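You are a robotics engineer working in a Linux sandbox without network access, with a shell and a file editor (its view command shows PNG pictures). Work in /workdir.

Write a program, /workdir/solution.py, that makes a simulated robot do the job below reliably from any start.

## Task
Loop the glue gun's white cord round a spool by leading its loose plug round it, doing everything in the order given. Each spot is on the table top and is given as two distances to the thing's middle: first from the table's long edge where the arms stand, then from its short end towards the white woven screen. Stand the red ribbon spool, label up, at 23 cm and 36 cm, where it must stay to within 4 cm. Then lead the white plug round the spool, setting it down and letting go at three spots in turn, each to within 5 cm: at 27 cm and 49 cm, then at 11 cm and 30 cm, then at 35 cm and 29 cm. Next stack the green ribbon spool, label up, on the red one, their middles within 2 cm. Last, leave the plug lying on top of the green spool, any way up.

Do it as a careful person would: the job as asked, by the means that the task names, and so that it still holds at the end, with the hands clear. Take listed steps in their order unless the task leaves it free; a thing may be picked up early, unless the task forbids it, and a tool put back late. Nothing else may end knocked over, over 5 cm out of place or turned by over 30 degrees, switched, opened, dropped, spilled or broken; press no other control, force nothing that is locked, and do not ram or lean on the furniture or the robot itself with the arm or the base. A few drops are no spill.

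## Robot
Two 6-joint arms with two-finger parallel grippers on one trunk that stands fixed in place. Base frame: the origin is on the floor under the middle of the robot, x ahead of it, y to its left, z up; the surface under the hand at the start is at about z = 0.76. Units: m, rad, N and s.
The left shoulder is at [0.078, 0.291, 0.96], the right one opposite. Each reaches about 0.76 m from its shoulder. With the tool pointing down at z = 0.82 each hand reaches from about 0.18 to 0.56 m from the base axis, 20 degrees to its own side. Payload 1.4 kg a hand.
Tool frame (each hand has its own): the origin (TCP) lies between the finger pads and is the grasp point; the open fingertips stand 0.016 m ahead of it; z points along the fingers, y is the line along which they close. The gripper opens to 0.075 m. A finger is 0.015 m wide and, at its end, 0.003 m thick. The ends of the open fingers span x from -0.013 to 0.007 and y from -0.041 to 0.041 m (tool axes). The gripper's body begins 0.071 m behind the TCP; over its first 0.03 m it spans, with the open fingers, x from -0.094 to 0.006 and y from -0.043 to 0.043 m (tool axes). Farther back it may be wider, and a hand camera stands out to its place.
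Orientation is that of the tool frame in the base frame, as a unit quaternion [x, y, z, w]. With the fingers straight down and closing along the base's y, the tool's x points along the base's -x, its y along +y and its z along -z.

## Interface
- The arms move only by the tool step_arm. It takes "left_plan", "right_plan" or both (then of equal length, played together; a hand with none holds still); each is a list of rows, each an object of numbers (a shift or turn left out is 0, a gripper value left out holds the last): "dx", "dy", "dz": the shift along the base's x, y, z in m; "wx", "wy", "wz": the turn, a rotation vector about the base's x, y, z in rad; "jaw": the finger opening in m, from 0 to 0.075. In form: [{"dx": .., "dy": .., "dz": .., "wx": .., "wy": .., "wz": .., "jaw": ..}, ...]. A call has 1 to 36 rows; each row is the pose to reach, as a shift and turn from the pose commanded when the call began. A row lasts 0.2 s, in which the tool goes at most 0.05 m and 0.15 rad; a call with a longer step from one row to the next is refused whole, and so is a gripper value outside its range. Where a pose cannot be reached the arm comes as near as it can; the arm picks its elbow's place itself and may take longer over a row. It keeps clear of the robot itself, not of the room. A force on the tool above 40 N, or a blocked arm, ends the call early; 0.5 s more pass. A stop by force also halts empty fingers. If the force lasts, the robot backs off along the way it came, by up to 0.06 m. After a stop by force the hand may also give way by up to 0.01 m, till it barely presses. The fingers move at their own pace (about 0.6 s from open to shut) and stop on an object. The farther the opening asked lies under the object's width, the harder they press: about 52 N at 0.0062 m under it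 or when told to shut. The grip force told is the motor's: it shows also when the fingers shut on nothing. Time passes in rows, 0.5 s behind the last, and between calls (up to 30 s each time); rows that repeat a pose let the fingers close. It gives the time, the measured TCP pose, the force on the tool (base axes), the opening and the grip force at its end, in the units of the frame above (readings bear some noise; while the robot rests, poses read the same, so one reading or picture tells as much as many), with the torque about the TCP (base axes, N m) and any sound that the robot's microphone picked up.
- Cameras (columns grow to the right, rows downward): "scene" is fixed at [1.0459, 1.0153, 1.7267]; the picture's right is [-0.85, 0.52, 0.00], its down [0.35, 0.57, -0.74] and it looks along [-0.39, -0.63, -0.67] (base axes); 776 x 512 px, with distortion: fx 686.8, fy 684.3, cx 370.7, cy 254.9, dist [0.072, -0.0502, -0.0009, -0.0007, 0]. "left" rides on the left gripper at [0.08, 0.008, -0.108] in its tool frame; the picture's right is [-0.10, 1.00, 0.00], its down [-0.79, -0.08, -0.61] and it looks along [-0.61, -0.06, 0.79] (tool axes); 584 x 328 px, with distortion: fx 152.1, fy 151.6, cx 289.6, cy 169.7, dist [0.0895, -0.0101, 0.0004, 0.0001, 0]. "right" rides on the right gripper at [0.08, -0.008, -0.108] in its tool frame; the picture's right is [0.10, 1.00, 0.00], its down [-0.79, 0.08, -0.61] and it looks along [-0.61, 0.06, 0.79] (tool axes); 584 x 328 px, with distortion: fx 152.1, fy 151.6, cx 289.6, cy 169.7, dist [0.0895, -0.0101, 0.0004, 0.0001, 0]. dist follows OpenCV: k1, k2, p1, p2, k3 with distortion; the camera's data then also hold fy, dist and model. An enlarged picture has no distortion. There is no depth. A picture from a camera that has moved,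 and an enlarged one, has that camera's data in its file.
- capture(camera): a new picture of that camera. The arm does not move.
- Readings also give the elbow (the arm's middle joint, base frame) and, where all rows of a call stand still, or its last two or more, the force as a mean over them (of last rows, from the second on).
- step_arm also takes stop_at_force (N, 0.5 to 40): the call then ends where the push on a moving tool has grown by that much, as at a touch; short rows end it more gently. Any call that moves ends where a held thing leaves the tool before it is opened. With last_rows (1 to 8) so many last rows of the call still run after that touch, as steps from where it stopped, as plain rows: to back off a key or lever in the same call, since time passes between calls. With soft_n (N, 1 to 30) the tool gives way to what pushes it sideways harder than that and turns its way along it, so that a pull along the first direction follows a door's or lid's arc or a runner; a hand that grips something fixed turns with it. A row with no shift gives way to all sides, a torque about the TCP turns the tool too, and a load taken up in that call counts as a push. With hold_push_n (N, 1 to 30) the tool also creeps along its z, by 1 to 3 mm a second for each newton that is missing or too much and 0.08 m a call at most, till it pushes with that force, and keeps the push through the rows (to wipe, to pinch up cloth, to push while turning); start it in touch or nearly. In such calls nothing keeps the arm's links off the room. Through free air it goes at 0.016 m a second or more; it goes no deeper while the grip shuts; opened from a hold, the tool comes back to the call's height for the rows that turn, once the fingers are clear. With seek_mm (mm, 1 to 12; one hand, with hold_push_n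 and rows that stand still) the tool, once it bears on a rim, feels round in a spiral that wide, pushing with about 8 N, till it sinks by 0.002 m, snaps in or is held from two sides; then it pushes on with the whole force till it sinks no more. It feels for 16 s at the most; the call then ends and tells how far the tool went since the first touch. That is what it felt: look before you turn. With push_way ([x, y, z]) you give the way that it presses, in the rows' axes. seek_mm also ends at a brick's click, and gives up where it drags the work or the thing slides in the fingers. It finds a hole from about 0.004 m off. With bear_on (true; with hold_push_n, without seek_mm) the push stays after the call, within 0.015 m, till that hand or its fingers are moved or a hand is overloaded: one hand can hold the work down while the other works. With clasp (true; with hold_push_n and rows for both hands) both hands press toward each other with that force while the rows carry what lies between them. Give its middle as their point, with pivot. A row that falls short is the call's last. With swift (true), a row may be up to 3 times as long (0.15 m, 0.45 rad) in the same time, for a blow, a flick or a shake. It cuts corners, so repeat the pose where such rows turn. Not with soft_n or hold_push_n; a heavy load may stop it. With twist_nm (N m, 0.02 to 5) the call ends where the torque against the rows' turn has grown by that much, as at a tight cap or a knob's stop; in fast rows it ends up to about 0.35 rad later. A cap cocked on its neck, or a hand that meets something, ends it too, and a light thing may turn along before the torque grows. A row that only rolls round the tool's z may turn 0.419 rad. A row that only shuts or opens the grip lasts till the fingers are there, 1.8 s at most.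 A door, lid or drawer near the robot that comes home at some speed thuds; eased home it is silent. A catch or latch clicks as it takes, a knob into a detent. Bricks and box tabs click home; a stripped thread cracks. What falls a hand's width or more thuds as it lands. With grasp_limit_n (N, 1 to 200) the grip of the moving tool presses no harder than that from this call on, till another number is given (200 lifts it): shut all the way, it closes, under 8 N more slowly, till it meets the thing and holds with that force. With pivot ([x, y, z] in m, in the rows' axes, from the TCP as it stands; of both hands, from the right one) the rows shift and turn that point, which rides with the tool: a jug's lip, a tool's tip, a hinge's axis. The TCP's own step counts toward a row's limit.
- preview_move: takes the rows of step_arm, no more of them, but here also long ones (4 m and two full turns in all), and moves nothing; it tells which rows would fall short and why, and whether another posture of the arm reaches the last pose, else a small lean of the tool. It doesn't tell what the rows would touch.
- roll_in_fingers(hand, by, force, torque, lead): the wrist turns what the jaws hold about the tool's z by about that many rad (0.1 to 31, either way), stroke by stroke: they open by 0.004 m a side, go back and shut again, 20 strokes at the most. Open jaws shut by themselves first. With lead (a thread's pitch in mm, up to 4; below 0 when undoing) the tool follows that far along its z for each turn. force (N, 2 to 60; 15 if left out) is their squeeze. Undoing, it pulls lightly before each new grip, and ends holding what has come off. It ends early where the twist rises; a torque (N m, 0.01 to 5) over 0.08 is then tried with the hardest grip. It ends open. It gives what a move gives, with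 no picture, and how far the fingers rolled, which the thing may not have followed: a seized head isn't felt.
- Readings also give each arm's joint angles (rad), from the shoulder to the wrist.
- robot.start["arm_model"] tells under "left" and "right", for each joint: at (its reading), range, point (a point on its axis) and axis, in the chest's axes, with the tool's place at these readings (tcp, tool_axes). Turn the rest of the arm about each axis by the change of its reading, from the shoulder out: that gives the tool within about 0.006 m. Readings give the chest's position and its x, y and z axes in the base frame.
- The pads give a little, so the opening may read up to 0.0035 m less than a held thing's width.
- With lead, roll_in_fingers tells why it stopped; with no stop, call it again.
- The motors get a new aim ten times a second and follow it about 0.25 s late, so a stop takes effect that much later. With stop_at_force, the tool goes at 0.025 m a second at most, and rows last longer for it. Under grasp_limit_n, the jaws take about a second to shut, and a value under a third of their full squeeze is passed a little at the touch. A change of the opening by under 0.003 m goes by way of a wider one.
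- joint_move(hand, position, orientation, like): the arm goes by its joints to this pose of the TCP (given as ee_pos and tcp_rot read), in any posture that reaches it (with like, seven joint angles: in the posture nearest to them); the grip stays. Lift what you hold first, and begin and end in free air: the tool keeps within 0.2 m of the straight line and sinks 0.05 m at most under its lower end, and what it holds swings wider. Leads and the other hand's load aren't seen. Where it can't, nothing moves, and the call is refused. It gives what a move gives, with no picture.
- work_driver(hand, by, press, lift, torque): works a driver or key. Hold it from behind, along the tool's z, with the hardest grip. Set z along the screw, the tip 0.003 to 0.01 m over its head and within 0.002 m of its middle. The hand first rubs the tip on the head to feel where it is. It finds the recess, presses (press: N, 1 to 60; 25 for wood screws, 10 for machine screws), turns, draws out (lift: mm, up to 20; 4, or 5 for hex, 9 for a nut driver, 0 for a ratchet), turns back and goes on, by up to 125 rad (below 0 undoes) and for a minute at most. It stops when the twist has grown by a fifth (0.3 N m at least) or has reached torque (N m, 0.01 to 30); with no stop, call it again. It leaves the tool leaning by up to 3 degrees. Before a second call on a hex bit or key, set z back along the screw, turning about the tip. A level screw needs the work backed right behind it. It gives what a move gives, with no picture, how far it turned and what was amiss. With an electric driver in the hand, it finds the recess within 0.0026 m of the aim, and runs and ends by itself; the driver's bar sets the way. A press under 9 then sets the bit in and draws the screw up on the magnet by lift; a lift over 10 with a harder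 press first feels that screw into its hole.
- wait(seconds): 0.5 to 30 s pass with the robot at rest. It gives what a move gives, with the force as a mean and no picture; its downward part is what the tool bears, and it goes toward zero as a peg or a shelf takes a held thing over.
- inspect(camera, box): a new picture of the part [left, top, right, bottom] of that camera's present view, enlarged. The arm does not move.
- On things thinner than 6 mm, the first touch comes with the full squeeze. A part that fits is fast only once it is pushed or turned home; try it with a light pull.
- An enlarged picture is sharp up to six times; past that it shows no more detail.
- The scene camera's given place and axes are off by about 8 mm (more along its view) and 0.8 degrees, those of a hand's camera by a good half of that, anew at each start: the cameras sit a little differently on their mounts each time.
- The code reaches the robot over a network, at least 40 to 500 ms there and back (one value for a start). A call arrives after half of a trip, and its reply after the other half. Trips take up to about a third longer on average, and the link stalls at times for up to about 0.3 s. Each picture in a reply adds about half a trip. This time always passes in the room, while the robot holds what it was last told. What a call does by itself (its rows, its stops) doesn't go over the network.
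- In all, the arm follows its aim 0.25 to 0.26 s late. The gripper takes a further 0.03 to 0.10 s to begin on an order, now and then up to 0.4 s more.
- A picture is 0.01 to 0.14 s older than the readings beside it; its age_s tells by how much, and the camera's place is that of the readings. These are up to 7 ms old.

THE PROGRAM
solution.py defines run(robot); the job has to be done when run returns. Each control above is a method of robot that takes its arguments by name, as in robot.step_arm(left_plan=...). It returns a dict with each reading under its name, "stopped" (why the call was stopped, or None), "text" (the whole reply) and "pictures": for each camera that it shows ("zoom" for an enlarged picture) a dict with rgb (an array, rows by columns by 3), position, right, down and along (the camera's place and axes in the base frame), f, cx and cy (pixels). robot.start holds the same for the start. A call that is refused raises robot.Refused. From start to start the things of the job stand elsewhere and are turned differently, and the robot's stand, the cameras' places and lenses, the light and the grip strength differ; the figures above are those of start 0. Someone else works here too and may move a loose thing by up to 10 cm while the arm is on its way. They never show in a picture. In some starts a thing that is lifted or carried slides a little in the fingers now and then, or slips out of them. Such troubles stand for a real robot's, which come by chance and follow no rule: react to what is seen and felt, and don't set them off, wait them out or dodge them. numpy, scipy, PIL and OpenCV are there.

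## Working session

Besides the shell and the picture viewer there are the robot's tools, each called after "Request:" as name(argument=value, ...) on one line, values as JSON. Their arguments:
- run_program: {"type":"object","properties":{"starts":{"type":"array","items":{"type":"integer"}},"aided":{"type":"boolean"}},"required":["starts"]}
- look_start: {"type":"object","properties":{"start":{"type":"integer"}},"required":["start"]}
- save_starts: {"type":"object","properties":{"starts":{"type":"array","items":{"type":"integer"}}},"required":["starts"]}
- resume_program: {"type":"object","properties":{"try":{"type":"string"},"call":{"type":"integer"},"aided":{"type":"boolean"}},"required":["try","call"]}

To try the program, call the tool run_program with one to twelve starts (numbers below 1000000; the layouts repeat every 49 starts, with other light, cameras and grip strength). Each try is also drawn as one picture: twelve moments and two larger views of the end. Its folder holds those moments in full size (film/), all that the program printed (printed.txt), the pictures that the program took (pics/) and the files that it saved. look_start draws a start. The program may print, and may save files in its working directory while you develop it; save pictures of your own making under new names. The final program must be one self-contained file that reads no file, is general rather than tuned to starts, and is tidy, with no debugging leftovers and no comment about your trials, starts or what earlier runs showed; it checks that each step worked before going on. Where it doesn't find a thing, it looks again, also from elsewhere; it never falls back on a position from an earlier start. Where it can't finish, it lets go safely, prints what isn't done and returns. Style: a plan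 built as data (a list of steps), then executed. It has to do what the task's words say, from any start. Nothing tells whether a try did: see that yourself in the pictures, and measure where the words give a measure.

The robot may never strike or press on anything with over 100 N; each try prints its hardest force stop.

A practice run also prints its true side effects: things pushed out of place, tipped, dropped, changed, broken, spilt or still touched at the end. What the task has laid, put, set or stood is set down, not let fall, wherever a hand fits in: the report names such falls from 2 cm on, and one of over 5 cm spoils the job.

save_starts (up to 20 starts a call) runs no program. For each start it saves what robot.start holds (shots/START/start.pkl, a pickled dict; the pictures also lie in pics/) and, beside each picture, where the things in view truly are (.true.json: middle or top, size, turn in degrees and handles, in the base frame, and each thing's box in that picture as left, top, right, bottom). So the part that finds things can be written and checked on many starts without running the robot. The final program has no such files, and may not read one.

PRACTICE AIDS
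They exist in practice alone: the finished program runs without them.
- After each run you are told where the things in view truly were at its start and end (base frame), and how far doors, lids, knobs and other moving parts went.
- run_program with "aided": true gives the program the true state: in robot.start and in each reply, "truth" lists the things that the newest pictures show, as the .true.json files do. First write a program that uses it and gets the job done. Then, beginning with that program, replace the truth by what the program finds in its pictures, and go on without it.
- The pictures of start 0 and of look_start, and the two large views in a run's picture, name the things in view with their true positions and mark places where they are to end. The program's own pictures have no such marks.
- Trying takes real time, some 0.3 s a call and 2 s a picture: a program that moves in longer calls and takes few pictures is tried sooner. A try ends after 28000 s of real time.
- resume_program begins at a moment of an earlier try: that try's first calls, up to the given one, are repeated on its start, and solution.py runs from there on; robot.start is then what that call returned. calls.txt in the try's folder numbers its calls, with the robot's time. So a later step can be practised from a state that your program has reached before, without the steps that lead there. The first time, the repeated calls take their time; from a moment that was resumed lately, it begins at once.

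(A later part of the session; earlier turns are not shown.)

```bash
cd /workdir && cat dev/rec.py dev/x.py; cat dev/ph.py dev/top.py
```

```text
# ---- development recorder
import pickle as _pickle, traceback as _tb
_LOG=open('log.txt','w'); _DATA=[]; _TRUTH={}
np.set_printoptions(precision=4,suppress=True,linewidth=200)
def note(*a):
    print(*[round(x,4) if isinstance(x,float) else x for x in a],file=_LOG); _LOG.flush()
class _Rec:
    def __init__(s,r): s._r=r; s.start=r.start; s.Refused=r.Refused; s.last=r.start; s.tag=''; s.n=0
    def __getattr__(s,name):
        f=getattr(s._r,name)
        def call(**kw):
            r=f(**kw); s.n+=1
            if 'time_s' in r: s.last=r
            if r.get('stopped'): note('   STOP',name,r['stopped'])
            extra=[l for l in r['text'].split('\n') if 'sound' in l or 'short' in l or 'heard' in l]
            if extra: note('   TEXT',extra[0][:10],extra[0][-95:])
            for t in r.get('truth') or []:
                if t['name']=='glue gun plug': _TRUTH['plug']=t
            for k,p in r.get('pictures',{}).items():
                cam=kw.get('camera',k); q=dict(p); q['rgb']=None
                q['jpg']=cv2.imencode('.png',p['rgb'])[1]
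                _DATA.append(dict(n=s.n,cam=cam,zoom=k=='zoom',tag=_tb.extract_stack()[-4].name+'/'+_tb.extract_stack()[-3].name,pic=q,t=s.last['time_s'],
                    truth=[t for t in r.get('truth') or [] if t['name'] in('glue gun plug','ribbon spool','craft table far end')],
                    pose=None if cam=='scene' else (np.array(s.last[cam+'_ee_pos']),Rotation.from_quat(s.last[cam+'_tcp_rot']).as_matrix()),
                    opening=None if cam=='scene' else s.last[cam+'_opening']))
            return r
        return call

def rel(j,p): return np.round((np.asarray(p)-_O[0])*100,1)
def pose_text(rot):
    a=Rotation.from_matrix(rot).as_euler('ZXY',degrees=True); return f'{(a[0]+90+180)%360-180:.0f}/{a[1]:.0f}/{a[2]:.0f}'
def note_plug(j,tag,view,p):
    t=_TRUTH.get('plug'); _DATA[-1]['fit']=(tuple(p),tuple(p),0); _DATA[-1]['shift']=view.position-_DATA[-1]['pic']['position']
    note('   '+tag,f'{p.score:.2f}',rel(j,p.centre),pose_text(p.rot),'el%.0f'%np.degrees(np.arcsin(unit(view.position-p.centre)[2])),'|',*([rel(j,t['centre']),(t['yaw']+90+180)%360-180,t['tilt']] if t else []),'i',len(_DATA)-1,'call',j.link.robot.n)
def note_plugs(j,tag,view,ps):
    for p in ps:
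        if p is None: note('   '+tag,'none i',len(_DATA)-1)
        else: note_plug(j,tag,view,p)
def note_inhand(j,hand,tag):
    v=hand.look(hand.pose()[0],0.05); pos,rot=hand.pose(); t=_TRUTH.get('plug'); d=_DATA[-1]
    d['tag']='inhand '+tag; d['belief']=tuple(j.plug); d['bias']=hand.bias.copy(); d['shift']=v.position-d['pic']['position']; d['step']=_O[1]; d['spools']=dict(j.spools)
    if t: note('   INHAND',tag,np.round((np.array(t['centre'])-pos)@rot*100,1),(t['yaw']+270)%360-180,t['tilt'],round(hand.opening(),4),'i',len(_DATA)-1)
def spools_true(j): return [rel(j,np.array(x['centre'])+[0,0,0.017]) for x in _DATA[-1]['truth'] if x['name']=='ribbon spool' and gap(x['centre'],_O[0])<0.4]
def note_spool(j,hand,colour,top):
    T=spools_true(j); m=None if top is None else rel(j,top)
    note('   spool',colour,hand.name[0],m,'%.2f'%measure_spool.best,'err',*([min((m-t for t in T),key=np.linalg.norm).round(1)] if T and top is not None else []),'i',len(_DATA)-1,'call',j.link.robot.n)
def note_foot(j,foot,found):
    note('   FOOT',None if found is None else np.round((found-foot)*100,1),*spools_true(j),'i',len(_DATA)-1)
def note_way(j,hand,i,pose):
    sh,tu=hand.error(*pose); note('   WAY',i,hand.name[0],rel(j,hand.pose()[0]),'off',np.round(sh*100,1),round(np.degrees(tu.magnitude())),hand.opening())
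def note_held(j,hand):
    note('   HELD',rel(j,hand.pose()[0]),round(hand.opening(),3)); snap(j,_O[1]+'.h')
def snap(j,tag):
    c=View(j.link.robot.start['pictures']['scene']).project(_O[0]+[0.07,-0.05,0.03]).astype(int); w,h=(150,99)
    c=np.clip(c,[w,h],[776-w,512-h]); r=j.link.robot.inspect(camera='scene',box=[int(c[0]-w),int(c[1]-h),int(c[0]+w),int(c[1]+h)]); _DATA[-1]['tag']=tag
    t=_TRUTH.get('plug')
    if t: note(tag,'plug',rel(j,t['centre']),(t['yaw']+270)%360-180,t['tilt'],*[rel(j,x['centre']) for x in r['truth'] if x['name']=='ribbon spool'],'call',j.link.robot.n,'t',j.link.reading['time_s'])
_O=[np.zeros(3),'']; _LAST='end'
def run(robot):
    robot=_Rec(robot); j=Job(robot)
    f=[t for t in robot.start.get('truth',[]) if t['name']=='craft table far end']
    if f: f=f[0]['top']; _O[0]=np.array([f[0]-0.35+0.23,f[1]+0.22-0.36,TABLE_Z])
    note('origin',_O[0])
    try:
        for tag,(name,step,details) in zip('table find hand match aside red s1 s2 s3 stacked end'.split(),PLAN):
            _O[1]=tag; note('STEP',name,'call',robot.n); step(j,**details)
            if tag=='table':
                if not f: _O[0]=j.spot(0.23,0.36); note('origin',_O[0])
                note('goal error',rel(j,j.spot(0.23,0.36)))
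            if tag=='end': j.clear_hands(); robot.wait(seconds=3)
            if tag in('red','s1','s2','s3','stacked','end'): snap(j,tag)
            if tag==_LAST: break
        note('RESULT done')
    except Unfinished as e: note('UNFINISHED',e); print('UNFINISHED',e); j.clear_hands(); snap(j,'end')
    except Exception: note('CRASH',_tb.format_exc()); print('CRASH')
    finally: _pickle.dump(_DATA,open('data.pkl','wb'))
"""compact log: ph.py 024_4 ..."""
import sys,re,glob
for a in sys.argv[1:]:
  for r in sorted(glob.glob('/workdir/runs/'+a.replace('_','_start'))):
    out=['==',r.split('/')[-1]]; n=dict(F=0,P=0,G=0,S=0,T=0)
    for l in open(r+'/log.txt'):
        l=re.sub(r'\s+',' ',l).strip().replace('[ ','[').replace(' ]',']')
        for k,w in (('F','FIND'),('P','PLUG'),('G','opening'),('S','spool'),('T','TEXT')): n[k]+=l.startswith(w)
        m=re.match(r'(\S+) plug \[(\S+) (\S+) (\S+)\] (\S+) (\S+) (.*) call (\d+)',l)
        if m:
            sp=' '.join('(%.1f,%.1f%s)'%(float(x),float(y),'' if abs(float(z)-1.7)<.3 or abs(float(z)-5.1)<.3 else ' z'+z) for x,y,z in re.findall(r'\[(\S+) (\S+) (\S+)\]',m[7]) if abs(float(y))<20)
            if not m[1].endswith('.h') or m[1].startswith('end'):
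                out.append('\n %s P(%.1f,%.1f,%.1f) h%.0f t%s %s c%s %s'%(m[1],*map(float,m.groups()[1:5]),m[6],sp,m[8],' '.join(k+str(v) for k,v in n.items() if v))); n=dict.fromkeys(n,0)
        if l.startswith(('STOP','UNFIN','CRASH','goal error','bias')): out.append(l[:80])
    print(*out)
"""final placements: top.py '02[456]*'"""
import sys,re,glob,numpy as np
def vec(s): return np.array(s.split(),float)
rows=[]
for r in sorted(glob.glob('/workdir/runs/'+sys.argv[1])):
    try: L=open(r+'/log.txt').read()
    except Exception: continue
    if 'STEP lay' not in L: continue
    L=L[L.index('STEP lay'):].split('\n'); hold=None; lean=None; held=None; sp=None; op=None
    for l in L:
        l=re.sub(r'\s+',' ',l).strip()
        m=re.match(r'HELD \[(.*?)\] (\S+)',l)
        if m: held=vec(m[1]); op=float(m[2])
        m=re.match(r'spool green \w \[(.*?)\]',l)
        if m and hold is None: sp=vec(m[1])
        m=re.match(r'end\.h plug \[(.*?)\] (\S+) (\S+) (.*) call',l)
        if m:
            g=max((vec(x) for x in re.findall(r'\[(.*?)\]',m[4])),key=lambda v:v[2]); hold=(vec(m[1]),float(m[2]),float(m[3]),g,held,sp,op)
        m=re.match(r'PLUG \S+ \[.*?\] \S+ el\S+ \| \[(.*?)\] (\S+) (\S+)',l)
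        if m and hold:
            p,h,t,g,hd,s,op=hold; q=vec(m[1]); c=np.array([np.cos(np.radians(h)),np.sin(np.radians(h))]); R=np.array([c,[-c[1],c[0]]])
            print(r[-11:].replace('start',''),'h%4.0f t%2.0f op%.3f'%(h,t,op),'hold',(p-g)[:2].round(1),'z%.1f'%p[2],'| plug-hand',(p-hd)[:2].round(1),'hand-seen',(hd-s)[:2].round(1),'seen-true',(s-g)[:2].round(1),'| shift',(q-p)[:2].round(1),'cordframe',(R@(q-p)[:2]).round(1),'end',(q-g)[:2].round(1),'r%.1f z%.1f h%s t%s'%(np.hypot(*(q-g)[:2]),q[2],m[2],m[3]))
            hold=None
```

Request:
run_program(starts=[66,115,72,76,65,59,82,1,5,7], aided=true)

```text
start 66: the program ran to its end; ended at 732 s after 449 calls; force stops 0; side effects: none; picture: runs/029_start66/film.png
truly, at the start (base frame, m): ribbon spool middle [0.541, -0.031, 0.777], turned -70.0 degrees; craft table far end top [0.6, 0.23, 0.76], turned 0.0 degrees; glue gun plug middle [0.725, -0.005, 0.78], turned -110.0 degrees; craft table top [0.71, -0.5, 0.76], turned 0.0 degrees; ribbon spool middle [0.439, -0.094, 0.777], turned -90.0 degrees; small wooden block middle [0.3, -0.33, 0.765], turned 0.0 degrees; small wooden block middle [0.38, -0.33, 0.765], turned 0.0 degrees; small wooden block middle [0.46, -0.33, 0.765], turned 0.0 degrees; craft adhesive tube middle [0.57, -0.23, 0.771], turned 90.0 degrees; adhesive tube cap middle [0.632, -0.23, 0.779], turned 90.0 degrees; small wooden block middle [0.5, -0.41, 0.765], turned 0.0 degrees; candle holder middle [0.368, -0.506, 0.822], turned 0.0 degrees; wooden plaque middle [0.6, -0.33, 0.767], turned 0.0 degrees; round glass plate middle [0.37, -0.51, 0.762], turned 0.0 degrees
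truly, at the end (base frame, m): ribbon spool middle [0.473, 0.082, 0.777], turned -57.0 degrees; craft table far end top [0.6, 0.23, 0.76], turned 0.0 degrees; glue gun plug middle [0.466, 0.081, 0.844], turned 0.0 degrees; craft table top [0.71, -0.5, 0.76], turned 0.0 degrees; ribbon spool middle [0.472, 0.083, 0.811], turned -73.0 degrees; candle holder middle [0.368, -0.506, 0.822], turned 0.0 degrees; small wooden block middle [0.3, -0.33, 0.765], turned 0.0 degrees; round glass plate middle [0.37, -0.51, 0.762], turned 0.0 degrees; small wooden block middle [0.38, -0.33, 0.765], turned 0.0 degrees; small wooden block middle [0.46, -0.33, 0.765], turned 0.0 degrees; small wooden block middle [0.5, -0.41, 0.765], turned 0.0 degrees; front screen wing middle [0.044, 0.812, 0.847], turned to 0.0 degrees (shut 0.0, open 80.0); wooden slat middle [0.287, -0.82, 0.773], turned 90.0 degrees; wooden slat middle [0.336, -0.82, 0.773], turned 90.0 degrees; square base board middle [0.595, -0.47, 0.766], turned 0.0 degrees
truly, parts that move: front screen wing turns from 0 (shut) to 80 (open) degrees: 0 at the start, 0 to 0 on the way, 0 at the end; glue gun stand turns from 0 (shut) to 120 (open) degrees: -0 at the start, -0 to -0 on the way, -0 at the end; glue gun trigger turns from 0 (shut) to 20 (open) degrees: -0 at the start, -0 to -0 on the way, -0 at the end; loaded glue stick slides from 0 (shut) to 134 (open) mm: 0 at the start, 0 to 0 on the way, 0 at the end

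start 115: the program ran to its end; ended at 674 s after 414 calls; force stops 0; side effects: none; picture: runs/029_start115/film.png
truly, at the start (base frame, m): ribbon spool middle [0.541, -0.031, 0.777], turned -70.0 degrees; craft table far end top [0.6, 0.23, 0.76], turned 0.0 degrees; glue gun plug middle [0.725, -0.005, 0.78], turned -110.0 degrees; craft table top [0.71, -0.5, 0.76], turned 0.0 degrees; ribbon spool middle [0.439, -0.094, 0.777], turned -90.0 degrees; small wooden block middle [0.3, -0.33, 0.765], turned 0.0 degrees; small wooden block middle [0.38, -0.33, 0.765], turned 0.0 degrees; small wooden block middle [0.46, -0.33, 0.765], turned 0.0 degrees; craft adhesive tube middle [0.57, -0.23, 0.771], turned 90.0 degrees; adhesive tube cap middle [0.632, -0.23, 0.779], turned 90.0 degrees; small wooden block middle [0.5, -0.41, 0.765], turned 0.0 degrees; candle holder middle [0.368, -0.506, 0.822], turned 0.0 degrees; wooden plaque middle [0.6, -0.33, 0.767], turned 0.0 degrees
truly, at the end (base frame, m): ribbon spool middle [0.471, 0.091, 0.777], turned -59.0 degrees; craft table far end top [0.6, 0.23, 0.76], turned 0.0 degrees; glue gun plug middle [0.461, 0.086, 0.845], turned -3.0 degrees; craft table top [0.71, -0.5, 0.76], turned 0.0 degrees; ribbon spool middle [0.477, 0.086, 0.811], turned -65.0 degrees; candle holder middle [0.368, -0.506, 0.822], turned 0.0 degrees; small wooden block middle [0.3, -0.33, 0.765], turned 0.0 degrees; round glass plate middle [0.37, -0.51, 0.762], turned 0.0 degrees; small wooden block middle [0.38, -0.33, 0.765], turned 0.0 degrees; small wooden block middle [0.46, -0.33, 0.765], turned 0.0 degrees; small wooden block middle [0.5, -0.41, 0.765], turned 0.0 degrees; front screen wing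 middle [0.044, 0.812, 0.847], turned to 0.0 degrees (shut 0.0, open 80.0); wooden slat middle [0.287, -0.82, 0.773], turned 90.0 degrees; wooden slat middle [0.336, -0.82, 0.773], turned 90.0 degrees; square base board middle [0.595, -0.47, 0.766], turned 0.0 degrees
truly, parts that move: front screen wing turns from 0 (shut) to 80 (open) degrees: 0 at the start, 0 to 0 on the way, 0 at the end; glue gun stand turns from 0 (shut) to 120 (open) degrees: -0 at the start, -0 to -0 on the way, -0 at the end; glue gun trigger turns from 0 (shut) to 20 (open) degrees: -0 at the start, -0 to -0 on the way, -0 at the end; loaded glue stick slides from 0 (shut) to 134 (open) mm: 0 at the start, 0 to 0 on the way, 0 at the end; glue gun switch slides from 0 (shut) to 9 (open) mm: 9 at the start, 9 to 9 on the way, 9 at the end

start 72: the program ran to its end; ended at 660 s after 415 calls; force stops 0; side effects: none; picture: runs/029_start72/film.png
truly, at the start (base frame, m): ribbon spool middle [0.57, -0.011, 0.777], turned 100.0 degrees; craft table far end top [0.6, 0.28, 0.76], turned 0.0 degrees; glue gun plug middle [0.71, 0.029, 0.78], turned -123.0 degrees; craft table top [0.71, -0.45, 0.76], turned 0.0 degrees; ribbon spool middle [0.371, -0.102, 0.777], turned 173.0 degrees; small wooden block middle [0.3, -0.28, 0.765], turned 0.0 degrees; small wooden block middle [0.38, -0.28, 0.765], turned 0.0 degrees; small wooden block middle [0.46, -0.28, 0.765], turned 0.0 degrees; craft adhesive tube middle [0.57, -0.18, 0.771], turned 90.0 degrees; adhesive tube cap middle [0.632, -0.18, 0.779], turned 90.0 degrees; small wooden block middle [0.5, -0.36, 0.765], turned 0.0 degrees; wooden plaque middle [0.6, -0.28, 0.767], turned 0.0 degrees; candle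 holder middle [0.368, -0.456, 0.822], turned 0.0 degrees; round glass plate middle [0.37, -0.46, 0.762], turned 0.0 degrees
truly, at the end (base frame, m): ribbon spool middle [0.485, 0.123, 0.777], turned 106.0 degrees; craft table far end top [0.6, 0.28, 0.76], turned 0.0 degrees; glue gun plug middle [0.489, 0.125, 0.847], turned -112.0 degrees; craft table top [0.71, -0.45, 0.76], turned 0.0 degrees; ribbon spool middle [0.487, 0.122, 0.811], turned -158.0 degrees; candle holder middle [0.368, -0.456, 0.822], turned 0.0 degrees; round glass plate middle [0.37, -0.46, 0.762], turned 0.0 degrees; small wooden block middle [0.3, -0.28, 0.765], turned 0.0 degrees; small wooden block middle [0.38, -0.28, 0.765], turned 0.0 degrees; small wooden block middle [0.46, -0.28, 0.765], turned 0.0 degrees; small wooden block middle [0.5, -0.36, 0.765], turned 0.0 degrees; wooden slat middle [0.287, -0.77, 0.773], turned 90.0 degrees; wooden slat middle [0.336, -0.77, 0.773], turned 90.0 degrees; wooden slat middle [0.387, -0.77, 0.773], turned 90.0 degrees; square base board middle [0.595, -0.42, 0.766], turned 0.0 degrees
truly, parts that move: loaded glue stick slides from 0 (shut) to 134 (open) mm: 0 at the start, 0 to 0 on the way, 0 at the end; glue gun stand turns from 0 (shut) to 120 (open) degrees: -0 at the start, -0 to -0 on the way, -0 at the end; glue gun trigger turns from 0 (shut) to 20 (open) degrees: -0 at the start, -0 to -0 on the way, -0 at the end

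start 76: the program ran to its end; ended at 642 s after 402 calls; force stops 0; side effects: none; picture: runs/029_start76/film.png
truly, at the start (base frame, m): ribbon spool middle [0.551, -0.043, 0.777], turned 8.0 degrees; craft table far end top [0.6, 0.28, 0.76], turned 0.0 degrees; glue gun plug middle [0.701, -0.018, 0.78], turned 157.0 degrees; craft table top [0.71, -0.45, 0.76], turned 0.0 degrees; ribbon spool middle [0.447, -0.069, 0.777], turned 159.0 degrees; candle holder middle [0.368, -0.456, 0.822], turned 0.0 degrees; round glass plate middle [0.37, -0.46, 0.762], turned 0.0 degrees; small wooden block middle [0.3, -0.28, 0.765], turned 0.0 degrees; small wooden block middle [0.38, -0.28, 0.765], turned 0.0 degrees; small wooden block middle [0.5, -0.36, 0.765], turned 0.0 degrees; small wooden block middle [0.46, -0.28, 0.765], turned 0.0 degrees; wooden slat middle [0.287, -0.77, 0.773], turned 90.0 degrees; wooden slat middle [0.336, -0.77, 0.773], turned 90.0 degrees; square base board middle [0.595, -0.42, 0.766], turned 0.0 degrees; wooden slat middle [0.387, -0.77, 0.773], turned 90.0 degrees; paint brush middle [0.612, -0.55, 0.767], turned -17.0 degrees
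truly, at the end (base frame, m): ribbon spool middle [0.473, 0.135, 0.777], turned 21.0 degrees; craft table far end top [0.6, 0.28, 0.76], turned 0.0 degrees; glue gun plug middle [0.473, 0.148, 0.847], turned 129.0 degrees; craft table top [0.71, -0.45, 0.76], turned 0.0 degrees; ribbon spool middle [0.471, 0.134, 0.811], turned -129.0 degrees; candle holder middle [0.368, -0.456, 0.822], turned 0.0 degrees; round glass plate middle [0.37, -0.46, 0.762], turned 0.0 degrees; small wooden block middle [0.3, -0.28, 0.765], turned 0.0 degrees; small wooden block middle [0.38, -0.28, 0.765], turned 0.0 degrees; small wooden block middle [0.46, -0.28, 0.765], turned 0.0 degrees; small wooden block middle [0.5, -0.36, 0.765], turned 0.0 degrees; wooden slat middle [0.287, -0.77, 0.773], turned 90.0 degrees; wooden slat middle [0.336, -0.77, 0.773], turned 90.0 degrees; wooden slat middle [0.387, -0.77, 0.773], turned 90.0 degrees; square base board middle [0.595, -0.42, 0.766], turned 0.0 degrees
truly, parts that move: glue gun stand turns from 0 (shut) to 120 (open) degrees: -0 at the start, -0 to -0 on the way, -0 at the end; loaded glue stick slides from 0 (shut) to 134 (open) mm: 0 at the start, 0 to 0 on the way, 0 at the end; glue gun trigger turns from 0 (shut) to 20 (open) degrees: -0 at the start, -0 to -0 on the way, -0 at the end

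start 65: the program ran to its end; ended at 655 s after 398 calls; force stops 0; side effects: none; picture: runs/029_start65/film.png
truly, at the start (base frame, m): ribbon spool middle [0.564, 0.009, 0.777], turned -67.0 degrees; craft table far end top [0.6, 0.28, 0.76], turned 0.0 degrees; glue gun plug middle [0.715, 0.026, 0.78], turned 167.0 degrees; craft table top [0.71, -0.45, 0.76], turned 0.0 degrees; ribbon spool middle [0.336, -0.073, 0.777], turned 7.0 degrees; small wooden block middle [0.3, -0.28, 0.765], turned 0.0 degrees; small wooden block middle [0.38, -0.28, 0.765], turned 0.0 degrees; small wooden block middle [0.46, -0.28, 0.765], turned 0.0 degrees; craft adhesive tube middle [0.57, -0.18, 0.771], turned 90.0 degrees; adhesive tube cap middle [0.632, -0.18, 0.779], turned 90.0 degrees; small wooden block middle [0.5, -0.36, 0.765], turned 0.0 degrees; candle holder middle [0.368, -0.456, 0.822], turned 0.0 degrees; wooden plaque middle [0.6, -0.28, 0.767], turned 0.0 degrees; round glass plate middle [0.37, -0.46, 0.762], turned 0.0 degrees
truly, at the end (base frame, m): ribbon spool middle [0.484, 0.146, 0.777], turned -55.0 degrees; craft table far end top [0.6, 0.28, 0.76], turned 0.0 degrees; glue gun plug middle [0.482, 0.147, 0.846], turned 149.0 degrees; craft table top [0.71, -0.45, 0.76], turned 0.0 degrees; ribbon spool middle [0.483, 0.148, 0.811], turned 6.0 degrees; candle holder middle [0.368, -0.456, 0.822], turned 0.0 degrees; round glass plate middle [0.37, -0.46, 0.762], turned 0.0 degrees; small wooden block middle [0.3, -0.28, 0.765], turned 0.0 degrees; small wooden block middle [0.38, -0.28, 0.765], turned 0.0 degrees; small wooden block middle [0.46, -0.28, 0.765], turned 0.0 degrees; small wooden block middle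 [0.5, -0.36, 0.765], turned 0.0 degrees; wooden slat middle [0.287, -0.77, 0.773], turned 90.0 degrees; wooden slat middle [0.336, -0.77, 0.773], turned 90.0 degrees; wooden slat middle [0.387, -0.77, 0.773], turned 90.0 degrees; square base board middle [0.595, -0.42, 0.766], turned 0.0 degrees
truly, parts that move: loaded glue stick slides from 0 (shut) to 134 (open) mm: 0 at the start, 0 to 0 on the way, 0 at the end; glue gun stand turns from 0 (shut) to 120 (open) degrees: -0 at the start, -0 to -0 on the way, -0 at the end; glue gun trigger turns from 0 (shut) to 20 (open) degrees: -0 at the start, -0 to -0 on the way, -0 at the end; glue gun switch slides from 0 (shut) to 9 (open) mm: 9 at the start, 9 to 9 on the way, 9 at the end

start 59: the program ran to its end; ended at 745 s after 428 calls; force stops 0; side effects: none; picture: runs/029_start59/film.png
truly, at the start (base frame, m): ribbon spool middle [0.467, -0.124, 0.777], turned 130.0 degrees; craft table far end top [0.5, 0.18, 0.76], turned 0.0 degrees; glue gun plug middle [0.614, -0.102, 0.78], turned -78.0 degrees; craft table top [0.61, -0.55, 0.76], turned 0.0 degrees; ribbon spool middle [0.331, -0.146, 0.777], turned 69.0 degrees; craft adhesive tube middle [0.47, -0.28, 0.771], turned 90.0 degrees; small wooden block middle [0.28, -0.38, 0.765], turned 0.0 degrees; small wooden block middle [0.36, -0.38, 0.765], turned 0.0 degrees; adhesive tube cap middle [0.532, -0.28, 0.779], turned 90.0 degrees; small wooden block middle [0.2, -0.38, 0.765], turned 0.0 degrees; wooden plaque middle [0.5, -0.38, 0.767], turned 0.0 degrees; small wooden block middle [0.4, -0.46, 0.765], turned 0.0 degrees
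truly, at the end (base frame, m): ribbon spool middle [0.391, 0.028, 0.777], turned 152.0 degrees; craft table far end top [0.5, 0.18, 0.76], turned 0.0 degrees; glue gun plug middle [0.382, 0.033, 0.849], turned -5.0 degrees; craft table top [0.61, -0.55, 0.76], turned 0.0 degrees; ribbon spool middle [0.388, 0.029, 0.811], turned 74.0 degrees; candle holder middle [0.268, -0.556, 0.822], turned 0.0 degrees; small wooden block middle [0.2, -0.38, 0.765], turned 0.0 degrees; small wooden block middle [0.28, -0.38, 0.765], turned 0.0 degrees; round glass plate middle [0.27, -0.56, 0.762], turned 0.0 degrees; small wooden block middle [0.36, -0.38, 0.765], turned 0.0 degrees; small wooden block middle [0.4, -0.46, 0.765], turned 0.0 degrees; square base board middle [0.495, -0.52, 0.766], turned 0.0 degrees; wooden plaque middle [0.5, -0.38, 0.767], turned 0.0 degrees; craft adhesive tube middle [0.47, -0.28, 0.771], turned 90.0 degrees; adhesive tube cap middle [0.532, -0.28, 0.779], turned 90.0 degrees; paint brush middle [0.512, -0.65, 0.767], turned -17.0 degrees
truly, parts that move: glue gun stand turns from 0 (shut) to 120 (open) degrees: -0 at the start, -0 to -0 on the way, -0 at the end; glue gun trigger turns from 0 (shut) to 20 (open) degrees: -0 at the start, -0 to -0 on the way, -0 at the end; loaded glue stick slides from 0 (shut) to 134 (open) mm: 0 at the start, 0 to 0 on the way, 0 at the end; front screen wing turns from 0 (shut) to 80 (open) degrees: 0 at the start, 0 to 0 on the way, 0 at the end; glue gun switch slides from 0 (shut) to 9 (open) mm: 9 at the start, 9 to 9 on the way, 9 at the end

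start 82: the program ran to its end; ended at 816 s after 425 calls; force stops 0; side effects: none; picture: runs/029_start82/film.png
truly, at the start (base frame, m): ribbon spool middle [0.513, -0.041, 0.777], turned -51.0 degrees; craft table far end top [0.6, 0.23, 0.76], turned 0.0 degrees; glue gun plug middle [0.679, -0.016, 0.78], turned 24.0 degrees; craft table top [0.71, -0.5, 0.76], turned 0.0 degrees; ribbon spool middle [0.401, -0.076, 0.777], turned -118.0 degrees; small wooden block middle [0.3, -0.33, 0.765], turned 0.0 degrees; small wooden block middle [0.38, -0.33, 0.765], turned 0.0 degrees; small wooden block middle [0.46, -0.33, 0.765], turned 0.0 degrees; craft adhesive tube middle [0.57, -0.23, 0.771], turned 90.0 degrees; adhesive tube cap middle [0.632, -0.23, 0.779], turned 90.0 degrees; small wooden block middle [0.5, -0.41, 0.765], turned 0.0 degrees; wooden plaque middle [0.6, -0.33, 0.767], turned 0.0 degrees; candle holder middle [0.368, -0.506, 0.822], turned 0.0 degrees
truly, at the end (base frame, m): ribbon spool middle [0.478, 0.102, 0.777], turned -40.0 degrees; craft table far end top [0.6, 0.23, 0.76], turned 0.0 degrees; glue gun plug middle [0.477, 0.102, 0.846], turned 18.0 degrees; craft table top [0.71, -0.5, 0.76], turned 0.0 degrees; ribbon spool middle [0.48, 0.103, 0.811], turned -96.0 degrees; candle holder middle [0.368, -0.506, 0.822], turned 0.0 degrees; small wooden block middle [0.3, -0.33, 0.765], turned 0.0 degrees; round glass plate middle [0.37, -0.51, 0.762], turned 0.0 degrees; small wooden block middle [0.38, -0.33, 0.765], turned 0.0 degrees; small wooden block middle [0.46, -0.33, 0.765], turned 0.0 degrees; small wooden block middle [0.5, -0.41, 0.765], turned 0.0 degrees; front screen wing middle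 [0.044, 0.812, 0.847], turned to 0.0 degrees (shut 0.0, open 80.0); wooden slat middle [0.287, -0.82, 0.773], turned 90.0 degrees; square base board middle [0.595, -0.47, 0.766], turned 0.0 degrees; wooden slat middle [0.336, -0.82, 0.773], turned 90.0 degrees
truly, parts that move: front screen wing turns from 0 (shut) to 80 (open) degrees: 0 at the start, 0 to 0 on the way, 0 at the end; glue gun stand turns from 0 (shut) to 120 (open) degrees: -0 at the start, -0 to -0 on the way, -0 at the end; glue gun trigger turns from 0 (shut) to 20 (open) degrees: -0 at the start, -0 to -0 on the way, -0 at the end; loaded glue stick slides from 0 (shut) to 134 (open) mm: 0 at the start, 0 to 0 on the way, 0 at the end

start 1: the program ran to its end; ended at 573 s after 355 calls; force stops 0; side effects: none; picture: runs/029_start1/film.png
truly, at the start (base frame, m): ribbon spool middle [0.468, -0.167, 0.777], turned 1.0 degrees; craft table far end top [0.55, 0.18, 0.76], turned 0.0 degrees; glue gun plug middle [0.653, -0.094, 0.78], turned 67.0 degrees; craft table top [0.66, -0.55, 0.76], turned 0.0 degrees; ribbon spool middle [0.336, -0.186, 0.777], turned 48.0 degrees; small wooden block middle [0.25, -0.38, 0.765], turned 0.0 degrees; small wooden block middle [0.33, -0.38, 0.765], turned 0.0 degrees; small wooden block middle [0.41, -0.38, 0.765], turned 0.0 degrees; craft adhesive tube middle [0.52, -0.28, 0.771], turned 90.0 degrees; adhesive tube cap middle [0.582, -0.28, 0.779], turned 90.0 degrees; small wooden block middle [0.45, -0.46, 0.765], turned 0.0 degrees; wooden plaque middle [0.55, -0.38, 0.767], turned 0.0 degrees; candle holder middle [0.318, -0.556, 0.822], turned 0.0 degrees
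truly, at the end (base frame, m): ribbon spool middle [0.429, 0.051, 0.777], turned 6.0 degrees; craft table far end top [0.55, 0.18, 0.76], turned 0.0 degrees; glue gun plug middle [0.437, 0.057, 0.846], turned 18.0 degrees; craft table top [0.66, -0.55, 0.76], turned 0.0 degrees; ribbon spool middle [0.432, 0.052, 0.811], turned 81.0 degrees; candle holder middle [0.318, -0.556, 0.822], turned 0.0 degrees; small wooden block middle [0.25, -0.38, 0.765], turned 0.0 degrees; small wooden block middle [0.33, -0.38, 0.765], turned 0.0 degrees; round glass plate middle [0.32, -0.56, 0.762], turned 0.0 degrees; small wooden block middle [0.41, -0.38, 0.765], turned 0.0 degrees; small wooden block middle [0.45, -0.46, 0.765], turned 0.0 degrees; square base board middle [0.545, -0.52, 0.766], turned 0.0 degrees; wooden plaque middle [0.55, -0.38, 0.767], turned 0.0 degrees; craft adhesive tube middle [0.52, -0.28, 0.771], turned 90.0 degrees; front screen wing middle [-0.006, 0.762, 0.847], turned to 0.0 degrees (shut 0.0, open 80.0)
truly, parts that move: front screen wing turns from 0 (shut) to 80 (open) degrees: 0 at the start, 0 to 0 on the way, 0 at the end; glue gun stand turns from 0 (shut) to 120 (open) degrees: -0 at the start, -0 to -0 on the way, -0 at the end; glue gun trigger turns from 0 (shut) to 20 (open) degrees: -0 at the start, -0 to -0 on the way, -0 at the end; loaded glue stick slides from 0 (shut) to 134 (open) mm: 0 at the start, 0 to 0 on the way, 0 at the end

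start 5: the program ran to its end; ended at 567 s after 353 calls; force stops 0; side effects: none; picture: runs/029_start5/film.png
truly, at the start (base frame, m): ribbon spool middle [0.528, -0.106, 0.777], turned 61.0 degrees; craft table far end top [0.55, 0.18, 0.76], turned 0.0 degrees; glue gun plug middle [0.612, -0.088, 0.78], turned 106.0 degrees; craft table top [0.66, -0.55, 0.76], turned 0.0 degrees; ribbon spool middle [0.371, -0.269, 0.777], turned 106.0 degrees; small wooden block middle [0.33, -0.38, 0.765], turned 0.0 degrees; small wooden block middle [0.25, -0.38, 0.765], turned 0.0 degrees; craft adhesive tube middle [0.52, -0.28, 0.771], turned 90.0 degrees; small wooden block middle [0.41, -0.38, 0.765], turned 0.0 degrees; adhesive tube cap middle [0.582, -0.28, 0.779], turned 90.0 degrees; wooden plaque middle [0.55, -0.38, 0.767], turned 0.0 degrees; small wooden block middle [0.45, -0.46, 0.765], turned 0.0 degrees; candle holder middle [0.318, -0.556, 0.822], turned 0.0 degrees
truly, at the end (base frame, m): ribbon spool middle [0.431, 0.037, 0.777], turned 80.0 degrees; craft table far end top [0.55, 0.18, 0.76], turned 0.0 degrees; glue gun plug middle [0.434, 0.038, 0.846], turned 97.0 degrees; craft table top [0.66, -0.55, 0.76], turned 0.0 degrees; ribbon spool middle [0.432, 0.036, 0.811], turned 154.0 degrees; candle holder middle [0.318, -0.556, 0.822], turned 0.0 degrees; small wooden block middle [0.25, -0.38, 0.765], turned 0.0 degrees; small wooden block middle [0.33, -0.38, 0.765], turned 0.0 degrees; round glass plate middle [0.32, -0.56, 0.762], turned 0.0 degrees; small wooden block middle [0.41, -0.38, 0.765], turned 0.0 degrees; small wooden block middle [0.45, -0.46, 0.765], turned 0.0 degrees; square base board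 middle [0.545, -0.52, 0.766], turned 0.0 degrees; front screen wing middle [-0.006, 0.762, 0.847], turned to 0.0 degrees (shut 0.0, open 80.0); wooden plaque middle [0.55, -0.38, 0.767], turned 0.0 degrees; craft adhesive tube middle [0.52, -0.28, 0.771], turned 90.0 degrees
truly, parts that move: front screen wing turns from 0 (shut) to 80 (open) degrees: 0 at the start, 0 to 0 on the way, 0 at the end; glue gun stand turns from 0 (shut) to 120 (open) degrees: -0 at the start, -0 to -0 on the way, -0 at the end; glue gun trigger turns from 0 (shut) to 20 (open) degrees: -0 at the start, -0 to -0 on the way, -0 at the end; loaded glue stick slides from 0 (shut) to 134 (open) mm: 0 at the start, 0 to 0 on the way, 0 at the end; glue gun switch slides from 0 (shut) to 9 (open) mm: 9 at the start, 9 to 9 on the way, 9 at the end

start 7: the program ran to its end; ended at 688 s after 400 calls; force stops 0; side effects: none; picture: runs/029_start7/film.png
truly, at the start (base frame, m): ribbon spool middle [0.546, -0.04, 0.777], turned -23.0 degrees; craft table far end top [0.55, 0.28, 0.76], turned 0.0 degrees; glue gun plug middle [0.634, -0.006, 0.78], turned -10.0 degrees; craft table top [0.66, -0.45, 0.76], turned 0.0 degrees; ribbon spool middle [0.311, -0.154, 0.777], turned 115.0 degrees; small wooden block middle [0.33, -0.28, 0.765], turned 0.0 degrees; small wooden block middle [0.25, -0.28, 0.765], turned 0.0 degrees; small wooden block middle [0.41, -0.28, 0.765], turned 0.0 degrees; craft adhesive tube middle [0.52, -0.18, 0.771], turned 90.0 degrees; small wooden block middle [0.45, -0.36, 0.765], turned 0.0 degrees; adhesive tube cap middle [0.582, -0.18, 0.779], turned 90.0 degrees; candle holder middle [0.318, -0.456, 0.822], turned 0.0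 degrees; wooden plaque middle [0.55, -0.28, 0.767], turned 0.0 degrees; round glass plate middle [0.32, -0.46, 0.762], turned 0.0 degrees; square base board middle [0.545, -0.42, 0.766], turned 0.0 degrees
truly, at the end (base frame, m): ribbon spool middle [0.423, 0.149, 0.777], turned -2.0 degrees; glue gun plug middle [0.434, 0.149, 0.843], turned -37.0 degrees; craft table top [0.66, -0.45, 0.76], turned 0.0 degrees; candle holder middle [0.318, -0.456, 0.822], turned 0.0 degrees; round glass plate middle [0.32, -0.46, 0.762], turned 0.0 degrees; small wooden block middle [0.25, -0.28, 0.765], turned 0.0 degrees; small wooden block middle [0.33, -0.28, 0.765], turned 0.0 degrees; small wooden block middle [0.45, -0.36, 0.765], turned 0.0 degrees; small wooden block middle [0.41, -0.28, 0.765], turned 0.0 degrees; wooden slat middle [0.237, -0.77, 0.773], turned 90.0 degrees; wooden slat middle [0.286, -0.77, 0.773], turned 90.0 degrees; square base board middle [0.545, -0.42, 0.766], turned 0.0 degrees; wooden slat middle [0.337, -0.77, 0.773], turned 90.0 degrees; paint brush middle [0.562, -0.55, 0.767], turned -17.0 degrees; stir stick middle [0.538, -0.628, 0.761], turned 14.0 degrees; wooden plaque middle [0.55, -0.28, 0.767], turned 0.0 degrees
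truly, parts that move: glue gun stand turns from 0 (shut) to 120 (open) degrees: -0 at the start, -0 to -0 on the way, -0 at the end; glue gun trigger turns from 0 (shut) to 20 (open) degrees: -0 at the start, -0 to -0 on the way, -0 at the end; loaded glue stick slides from 0 (shut) to 134 (open) mm: 0 at the start, 0 to 0 on the way, 0 at the end
```

```bash
cd /workdir && python3 dev/ph.py '029_*' && python3 dev/top.py '029*' && grep -h "on top" runs/029*/log.txt; cp -r src src_v29
```

```text
== 029_start1 goal error [-0.5 0.5 0.] bias [-0.0011 -0.0129 0.] [0.0011 0.0129 0.] 
 red P(22.3,-13.4,2.0) h157 t1 (-0.1,1.1) c109 F1 P1 G3 S16 
 s1 P(3.6,-11.8,2.0) h142 t5 (-0.1,1.1) c160 F2 P2 G1 
 s2 P(-12.5,6.9,2.0) h128 t4 (-0.1,1.1) c203 F1 P1 G1 
 s3 P(12.5,8.1,2.0) h116 t4 (-0.1,1.1) c258 F2 P2 G1 
 stacked P(12.5,8.1,2.0) h116 t4 (-0.1,1.1) (0.2,1.2) c292 G1 S7 
 end.h P(0.2,1.1,8.9) h123 t4 (-0.1,1.1) (0.2,1.2) c333 G1 S1 
 end P(0.7,1.7,8.6) h108 t50 (-0.1,1.1) (0.2,1.2) c355 F2 P2 S3
== 029_start115 goal error [-0.2 0.2 0.] bias [0.0005 0.0046 0.] [-0.0005 -0.0046 0.] 
 red P(24.5,-9.5,2.0) h-20 t3 (-0.9,0.2) c112 F1 P1 G3 S14 
 s1 P(2.8,-11.8,1.5) h48 t90 (-0.9,0.2) c213 F3 P3 G2 
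 s2 P(-14.7,7.2,1.6) h87 t90 (-0.9,0.2) c258 F1 P1 G1 
 s3 P(12.0,8.5,1.5) h-46 t90 (-0.9,0.2) c315 F2 P2 G1 
 stacked P(12.0,8.5,1.5) h-46 t90 (-0.9,0.1) (-0.5,-0.3) c353 G1 S8 
 end.h P(-2.2,-0.3,8.4) h172 t94 (-0.9,0.1) (-0.3,-0.4) c392 G1 S1 
 end P(-1.9,-0.4,8.5) h87 t90 (-0.9,0.1) (-0.3,-0.4) c414 F2 P2 S3
== 029_start5 goal error [0. 0.1 0.] bias [0.0028 -0.0056 0.] [-0.0028 0.0056 0.] 
 red P(18.2,-12.8,2.0) h-164 t1 (0.1,-0.3) c106 F2 P2 G3 S14 
 s1 P(1.5,-14.0,1.9) h-161 t20 (0.1,-0.3) c155 F2 P2 G1 
 s2 P(-13.1,6.3,2.0) h-173 t17 (0.1,-0.3) c204 F2 P2 G1 T1 
 s3 P(13.1,6.4,2.0) h170 t2 (0.1,-0.3) c260 F2 P2 G1 
 stacked P(13.1,6.4,2.0) h170 t2 (0.1,-0.3) (0.1,-0.4) c293 G1 S7 
 end.h P(-0.3,-0.2,8.8) h-179 t2 (0.1,-0.3) (0.2,-0.4) c331 G1 S1 
 end P(0.4,-0.2,8.6) h-173 t27 (0.1,-0.3) (0.2,-0.4) c353 F2 P2 S3
== 029_start59 goal error [0.7 -0.4 0.] bias [-0.0045 0.0039 0.] [0.0045 -0.0039 0.] 
 red P(23.4,-14.2,2.0) h12 t0 (0.9,-1.0) c115 F1 P1 G3 S17 T1 
 s1 P(7.8,-14.0,1.8) h48 t65 (0.9,-1.0) c167 F2 P2 G1 STOP step_arm stopped in row 8 (right hand): the held thing left the tool; the c 
 s2 P(-11.3,4.4,1.8) h85 t90 (1.1,-1.2) c242 F2 P2 G2 
 s3 P(12.5,6.6,1.7) h5 t71 (1.1,-1.2) c341 F3 P3 G2 
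 stacked P(12.5,6.6,1.7) h5 t71 (1.1,-1.2) (0.7,-1.1) c371 G1 S7 
 end.h P(-0.7,-0.6,8.5) h54 t86 (1.1,-1.2) (0.8,-1.1) c406 G1 S1 
 end P(0.2,-0.7,8.9) h85 t90 (1.1,-1.2) (0.8,-1.1) c428 F2 P2 S3
== 029_start65 goal error [-0.4 1. 0.] bias [0.0037 -0.0053 0.] [-0.0037 0.0053 0.] 
 red P(23.5,-11.4,2.0) h-103 t0 (0.8,0.4) c122 F2 P1 G3 S19 
 s1 P(2.8,-12.4,2.0) h-100 t19 (0.8,0.4) c178 F3 P3 G1 
 s2 P(-13.0,6.8,2.0) h-127 t29 (0.8,0.4) c222 F1 P1 G1 
 s3 P(12.5,7.7,2.0) h-133 t28 (0.8,0.4) c278 F2 P2 G1 
 stacked P(12.5,7.7,2.0) h-133 t28 (0.4,0.6) (0.3,0.8) c336 G2 S11 
 end.h P(0.3,1.3,8.6) h-128 t26 (0.4,0.6) (0.3,0.8) c376 G1 S1 
 end P(0.2,0.7,8.6) h-121 t46 (0.4,0.6) (0.3,0.8) c398 F2 P2 S3
== 029_start66 goal error [-0.5 -0.1 0.] bias [-0.0043 0.0093 0.] [0.0043 -0.0093 0.] 
 red P(24.5,-9.5,2.0) h-20 t3 (-0.8,-0.7) c122 F1 P1 G3 S17 
 s1 P(2.5,-12.5,1.5) h49 t90 (-0.8,-0.7) c254 F4 P4 G3 
 s2 P(-14.2,6.6,1.6) h90 t90 (-0.8,-0.7) c297 F1 P1 G1 
 s3 P(11.2,8.5,1.5) h-132 t90 (-0.8,-0.7) c352 F2 P2 G1 
 stacked P(11.2,8.5,1.5) h-132 t90 (-0.8,-0.8) (-0.9,-0.6) c387 G1 S7 
 end.h P(-1.5,-0.8,8.3) h-93 t90 (-0.8,-0.8) (-0.8,-0.7) c427 G1 S1 
 end P(-1.4,-0.9,8.4) h90 t90 (-0.7,-0.8) (-0.8,-0.7) c449 F2 P2 S3
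== 029_start7 goal error [-1.3 0.1 0.] bias [0.0016 -0.014 0.] [-0.0016 0.014 0.] 
 red P(20.4,-14.6,2.0) h80 t1 (-0.7,0.9) c118 F2 P1 G3 S17 
 s1 P(2.6,-12.3,2.0) h69 t15 (-0.7,0.9) c169 F2 P2 G1 
 s2 P(-13.4,6.9,2.0) h44 t13 (-0.7,0.9) c212 F1 P1 G1 T1 
 s3 P(10.4,4.4,2.0) h32 t19 (-0.7,0.9) c308 F3 P3 G2 
 stacked P(10.4,4.4,2.0) h32 t19 (-0.7,0.9) (-0.4,0.7) c342 G1 S7 
 end.h P(-1.1,0.1,8.7) h46 t17 (-0.7,0.9) (-0.4,0.6) c378 G1 S1 
 end P(0.4,0.9,8.3) h53 t44 (-0.7,0.9) (-0.3,0.7) c400 F2 P2 S3
== 029_start72 goal error [-0.3 -0.2 0.] bias [-0.0025 -0.0061 0.] [0.0025 0.0061 0.] 
 red P(23.0,-11.1,2.0) h-33 t0 (-0.3,-1.1) c121 F2 P2 G3 S14 
 s1 P(3.7,-15.4,2.0) h-8 t11 (-0.3,-1.1) c177 F2 P2 G1 
 s2 P(-12.8,5.1,2.0) h-29 t5 (0.5,-1.7) c223 F1 P1 G1 
 s3 P(12.6,5.1,2.0) h-41 t1 (0.5,-1.7) c318 F2 P2 G2 
 stacked P(12.6,5.1,2.0) h-41 t1 (0.5,-1.7) (0.7,-1.7) c354 G1 S8 
 end.h P(-0.1,-1.0,8.8) h-29 t3 (0.5,-1.7) (0.7,-1.8) c393 G1 S1 
 end P(0.9,-1.5,8.7) h-22 t25 (0.5,-1.7) (0.7,-1.8) c415 F2 P2 S3
== 029_start76 goal error [-0.3 -0.5 0.] bias [-0.0022 0.0032 0.] [0.0022 -0.0032 0.] 
 red P(22.1,-15.8,2.0) h-113 t9 (-0.7,-0.5) c146 F1 P1 G3 S23 
 s1 P(2.8,-15.0,2.0) h-124 t17 (-0.7,-0.5) c202 F2 P2 G1 
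 s2 P(-12.8,5.1,2.0) h-147 t15 (-0.7,-0.5) c248 F1 P1 G1 
 s3 P(13.0,6.9,2.0) h-145 t17 (-0.7,-0.5) c305 F2 P2 G1 
 stacked P(13.0,6.9,2.0) h-145 t17 (-0.7,-0.5) (-1.0,-0.5) c341 G1 S8 
 end.h P(-0.2,0.5,8.7) h-160 t25 (-0.7,-0.5) (-0.9,-0.5) c380 G1 S1 
 end P(-0.7,0.8,8.7) h-141 t46 (-0.7,-0.5) (-0.9,-0.6) c402 F2 P2 S3
== 029_start82 goal error [-0.4 1.6 0.] bias [0.0024 -0.0105 0.] [-0.0024 0.0105 0.] 
 red P(19.9,-10.6,2.0) h114 t1 (0.7,0.8) c106 F1 P1 G3 S15 
 s1 P(3.6,-12.3,2.0) h138 t0 (0.7,0.8) c171 F4 P4 G1 
 s2 P(-12.6,6.5,2.0) h108 t0 (0.7,0.8) c214 F1 P1 G1 
 s3 P(10.3,7.8,2.0) h99 t3 (0.7,0.8) c310 F2 P2 G2 
 stacked P(10.3,7.8,2.0) h99 t3 (-0.2,1.2) (0.0,1.3) c366 G2 S11 
 end.h P(0.1,1.2,8.9) h125 t4 (-0.2,1.2) (0.0,1.3) c403 G1 S1 
 end P(-0.3,1.2,8.6) h108 t46 (-0.2,1.2) (0.0,1.3) c425 F2 P2 S3
/029_1 h 123 t 4 op0.029 hold [ 0.  -0.1] z8.9 | plug-hand [ 0.1 -0.3] hand-seen [ 0.  -0.3] seen-true [-0.1  0.5] | shift [0.5 0.6] cordframe [ 0.2 -0.7] end [0.5 0.5] r0.7 z8.6 h108.0 t50
29_115 h 172 t94 op0.038 hold [-1.9  0.1] z8.4 | plug-hand [-1.2  0.4] hand-seen [-0.7  0.1] seen-true [ 0.  -0.4] | shift [ 0.3 -0.1] cordframe [-0.3  0.1] end [-1.6  0. ] r1.6 z8.5 h87.0 t90
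/029_5 h-179 t 2 op0.030 hold [-0.5  0.2] z8.8 | plug-hand [-0.4 -0.6] hand-seen [0.  0.1] seen-true [-0.1  0.7] | shift [0.7 0. ] cordframe [-0.7  0. ] end [0.2 0.2] r0.3 z8.6 h-173.0 t27
029_59 h  54 t86 op0.040 hold [-1.5  0.5] z8.5 | plug-hand [-1.   0.2] hand-seen [-1.2  0.5] seen-true [ 0.7 -0.2] | shift [ 0.9 -0.1] cordframe [ 0.4 -0.8] end [-0.6  0.4] r0.7 z8.9 h85.0 t90
029_65 h-128 t26 op0.029 hold [0.  0.5] z8.6 | plug-hand [ 0.1 -0.3] hand-seen [-0.2  0.8] seen-true [0.1 0. ] | shift [-0.1 -0.6] cordframe [0.5 0.3] end [-0.1 -0.1] r0.1 z8.6 h-121.0 t46
029_66 h -93 t90 op0.040 hold [-0.7 -0.1] z8.3 | plug-hand [-0.4  0.7] hand-seen [-0.8  0.1] seen-true [ 0.5 -0.9] | shift [ 0.1 -0.1] cordframe [0.1 0.1] end [-0.6 -0.2] r0.6 z8.4 h90.0 t90
/029_7 h  46 t17 op0.029 hold [-0.7 -0.5] z8.7 | plug-hand [ 0.4 -1. ] hand-seen [-1.1 -0.4] seen-true [0.  0.9] | shift [1.5 0.8] cordframe [ 1.6 -0.5] end [0.8 0.3] r0.9 z8.3 h53.0 t44
029_72 h -29 t 3 op0.029 hold [-0.8  0.8] z8.8 | plug-hand [-0.5 -0.6] hand-seen [-1.   0.7] seen-true [0.7 0.7] | shift [ 1.  -0.5] cordframe [1.1 0. ] end [0.2 0.3] r0.4 z8.7 h-22.0 t25
029_76 h-160 t25 op0.029 hold [0.7 1. ] z8.7 | plug-hand [-0.1  0. ] hand-seen [0.2 0.5] seen-true [0.6 0.5] | shift [-0.5  0.3] cordframe [ 0.4 -0.5] end [0.2 1.3] r1.3 z8.7 h-141.0 t46
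029_82 h 125 t 4 op0.029 hold [ 0.1 -0.1] z8.9 | plug-hand [ 0.6 -0.5] hand-seen [ 0.1 -0.2] seen-true [-0.6  0.6] | shift [-0.4  0. ] cordframe [0.2 0.3] end [-0.3 -0.1] r0.3 z8.6 h108.0 t46
  on top? [0.0042 0.0155 0.0404] 0.8384 True 0.4813
  on top? [-0.0132  0.0082  0.014 ] 0.8258 True 0.5083
  on top? [0.0089 0.0041 0.0236] 0.8242 True 0.5415
  on top? [-0.002   0.0085  0.0176] 0.8255 True 0.4505
  on top? [-0.0053 -0.0096  0.0316] 0.8343 True 0.7162
  on top? [-0.0057  0.0065  0.0141] 0.8236 True 0.5687
  on top? [0.0094 0.01   0.028 ] 0.8171 True 0.2624
  on top? [ 0.006  -0.0013  0.0235] 0.8183 True 0.4416
  on top? [0.0012 0.0047 0.0191] 0.8123 True 0.4837
  on top? [-0.0026  0.0061  0.0344] 0.8393 True 0.6983
```

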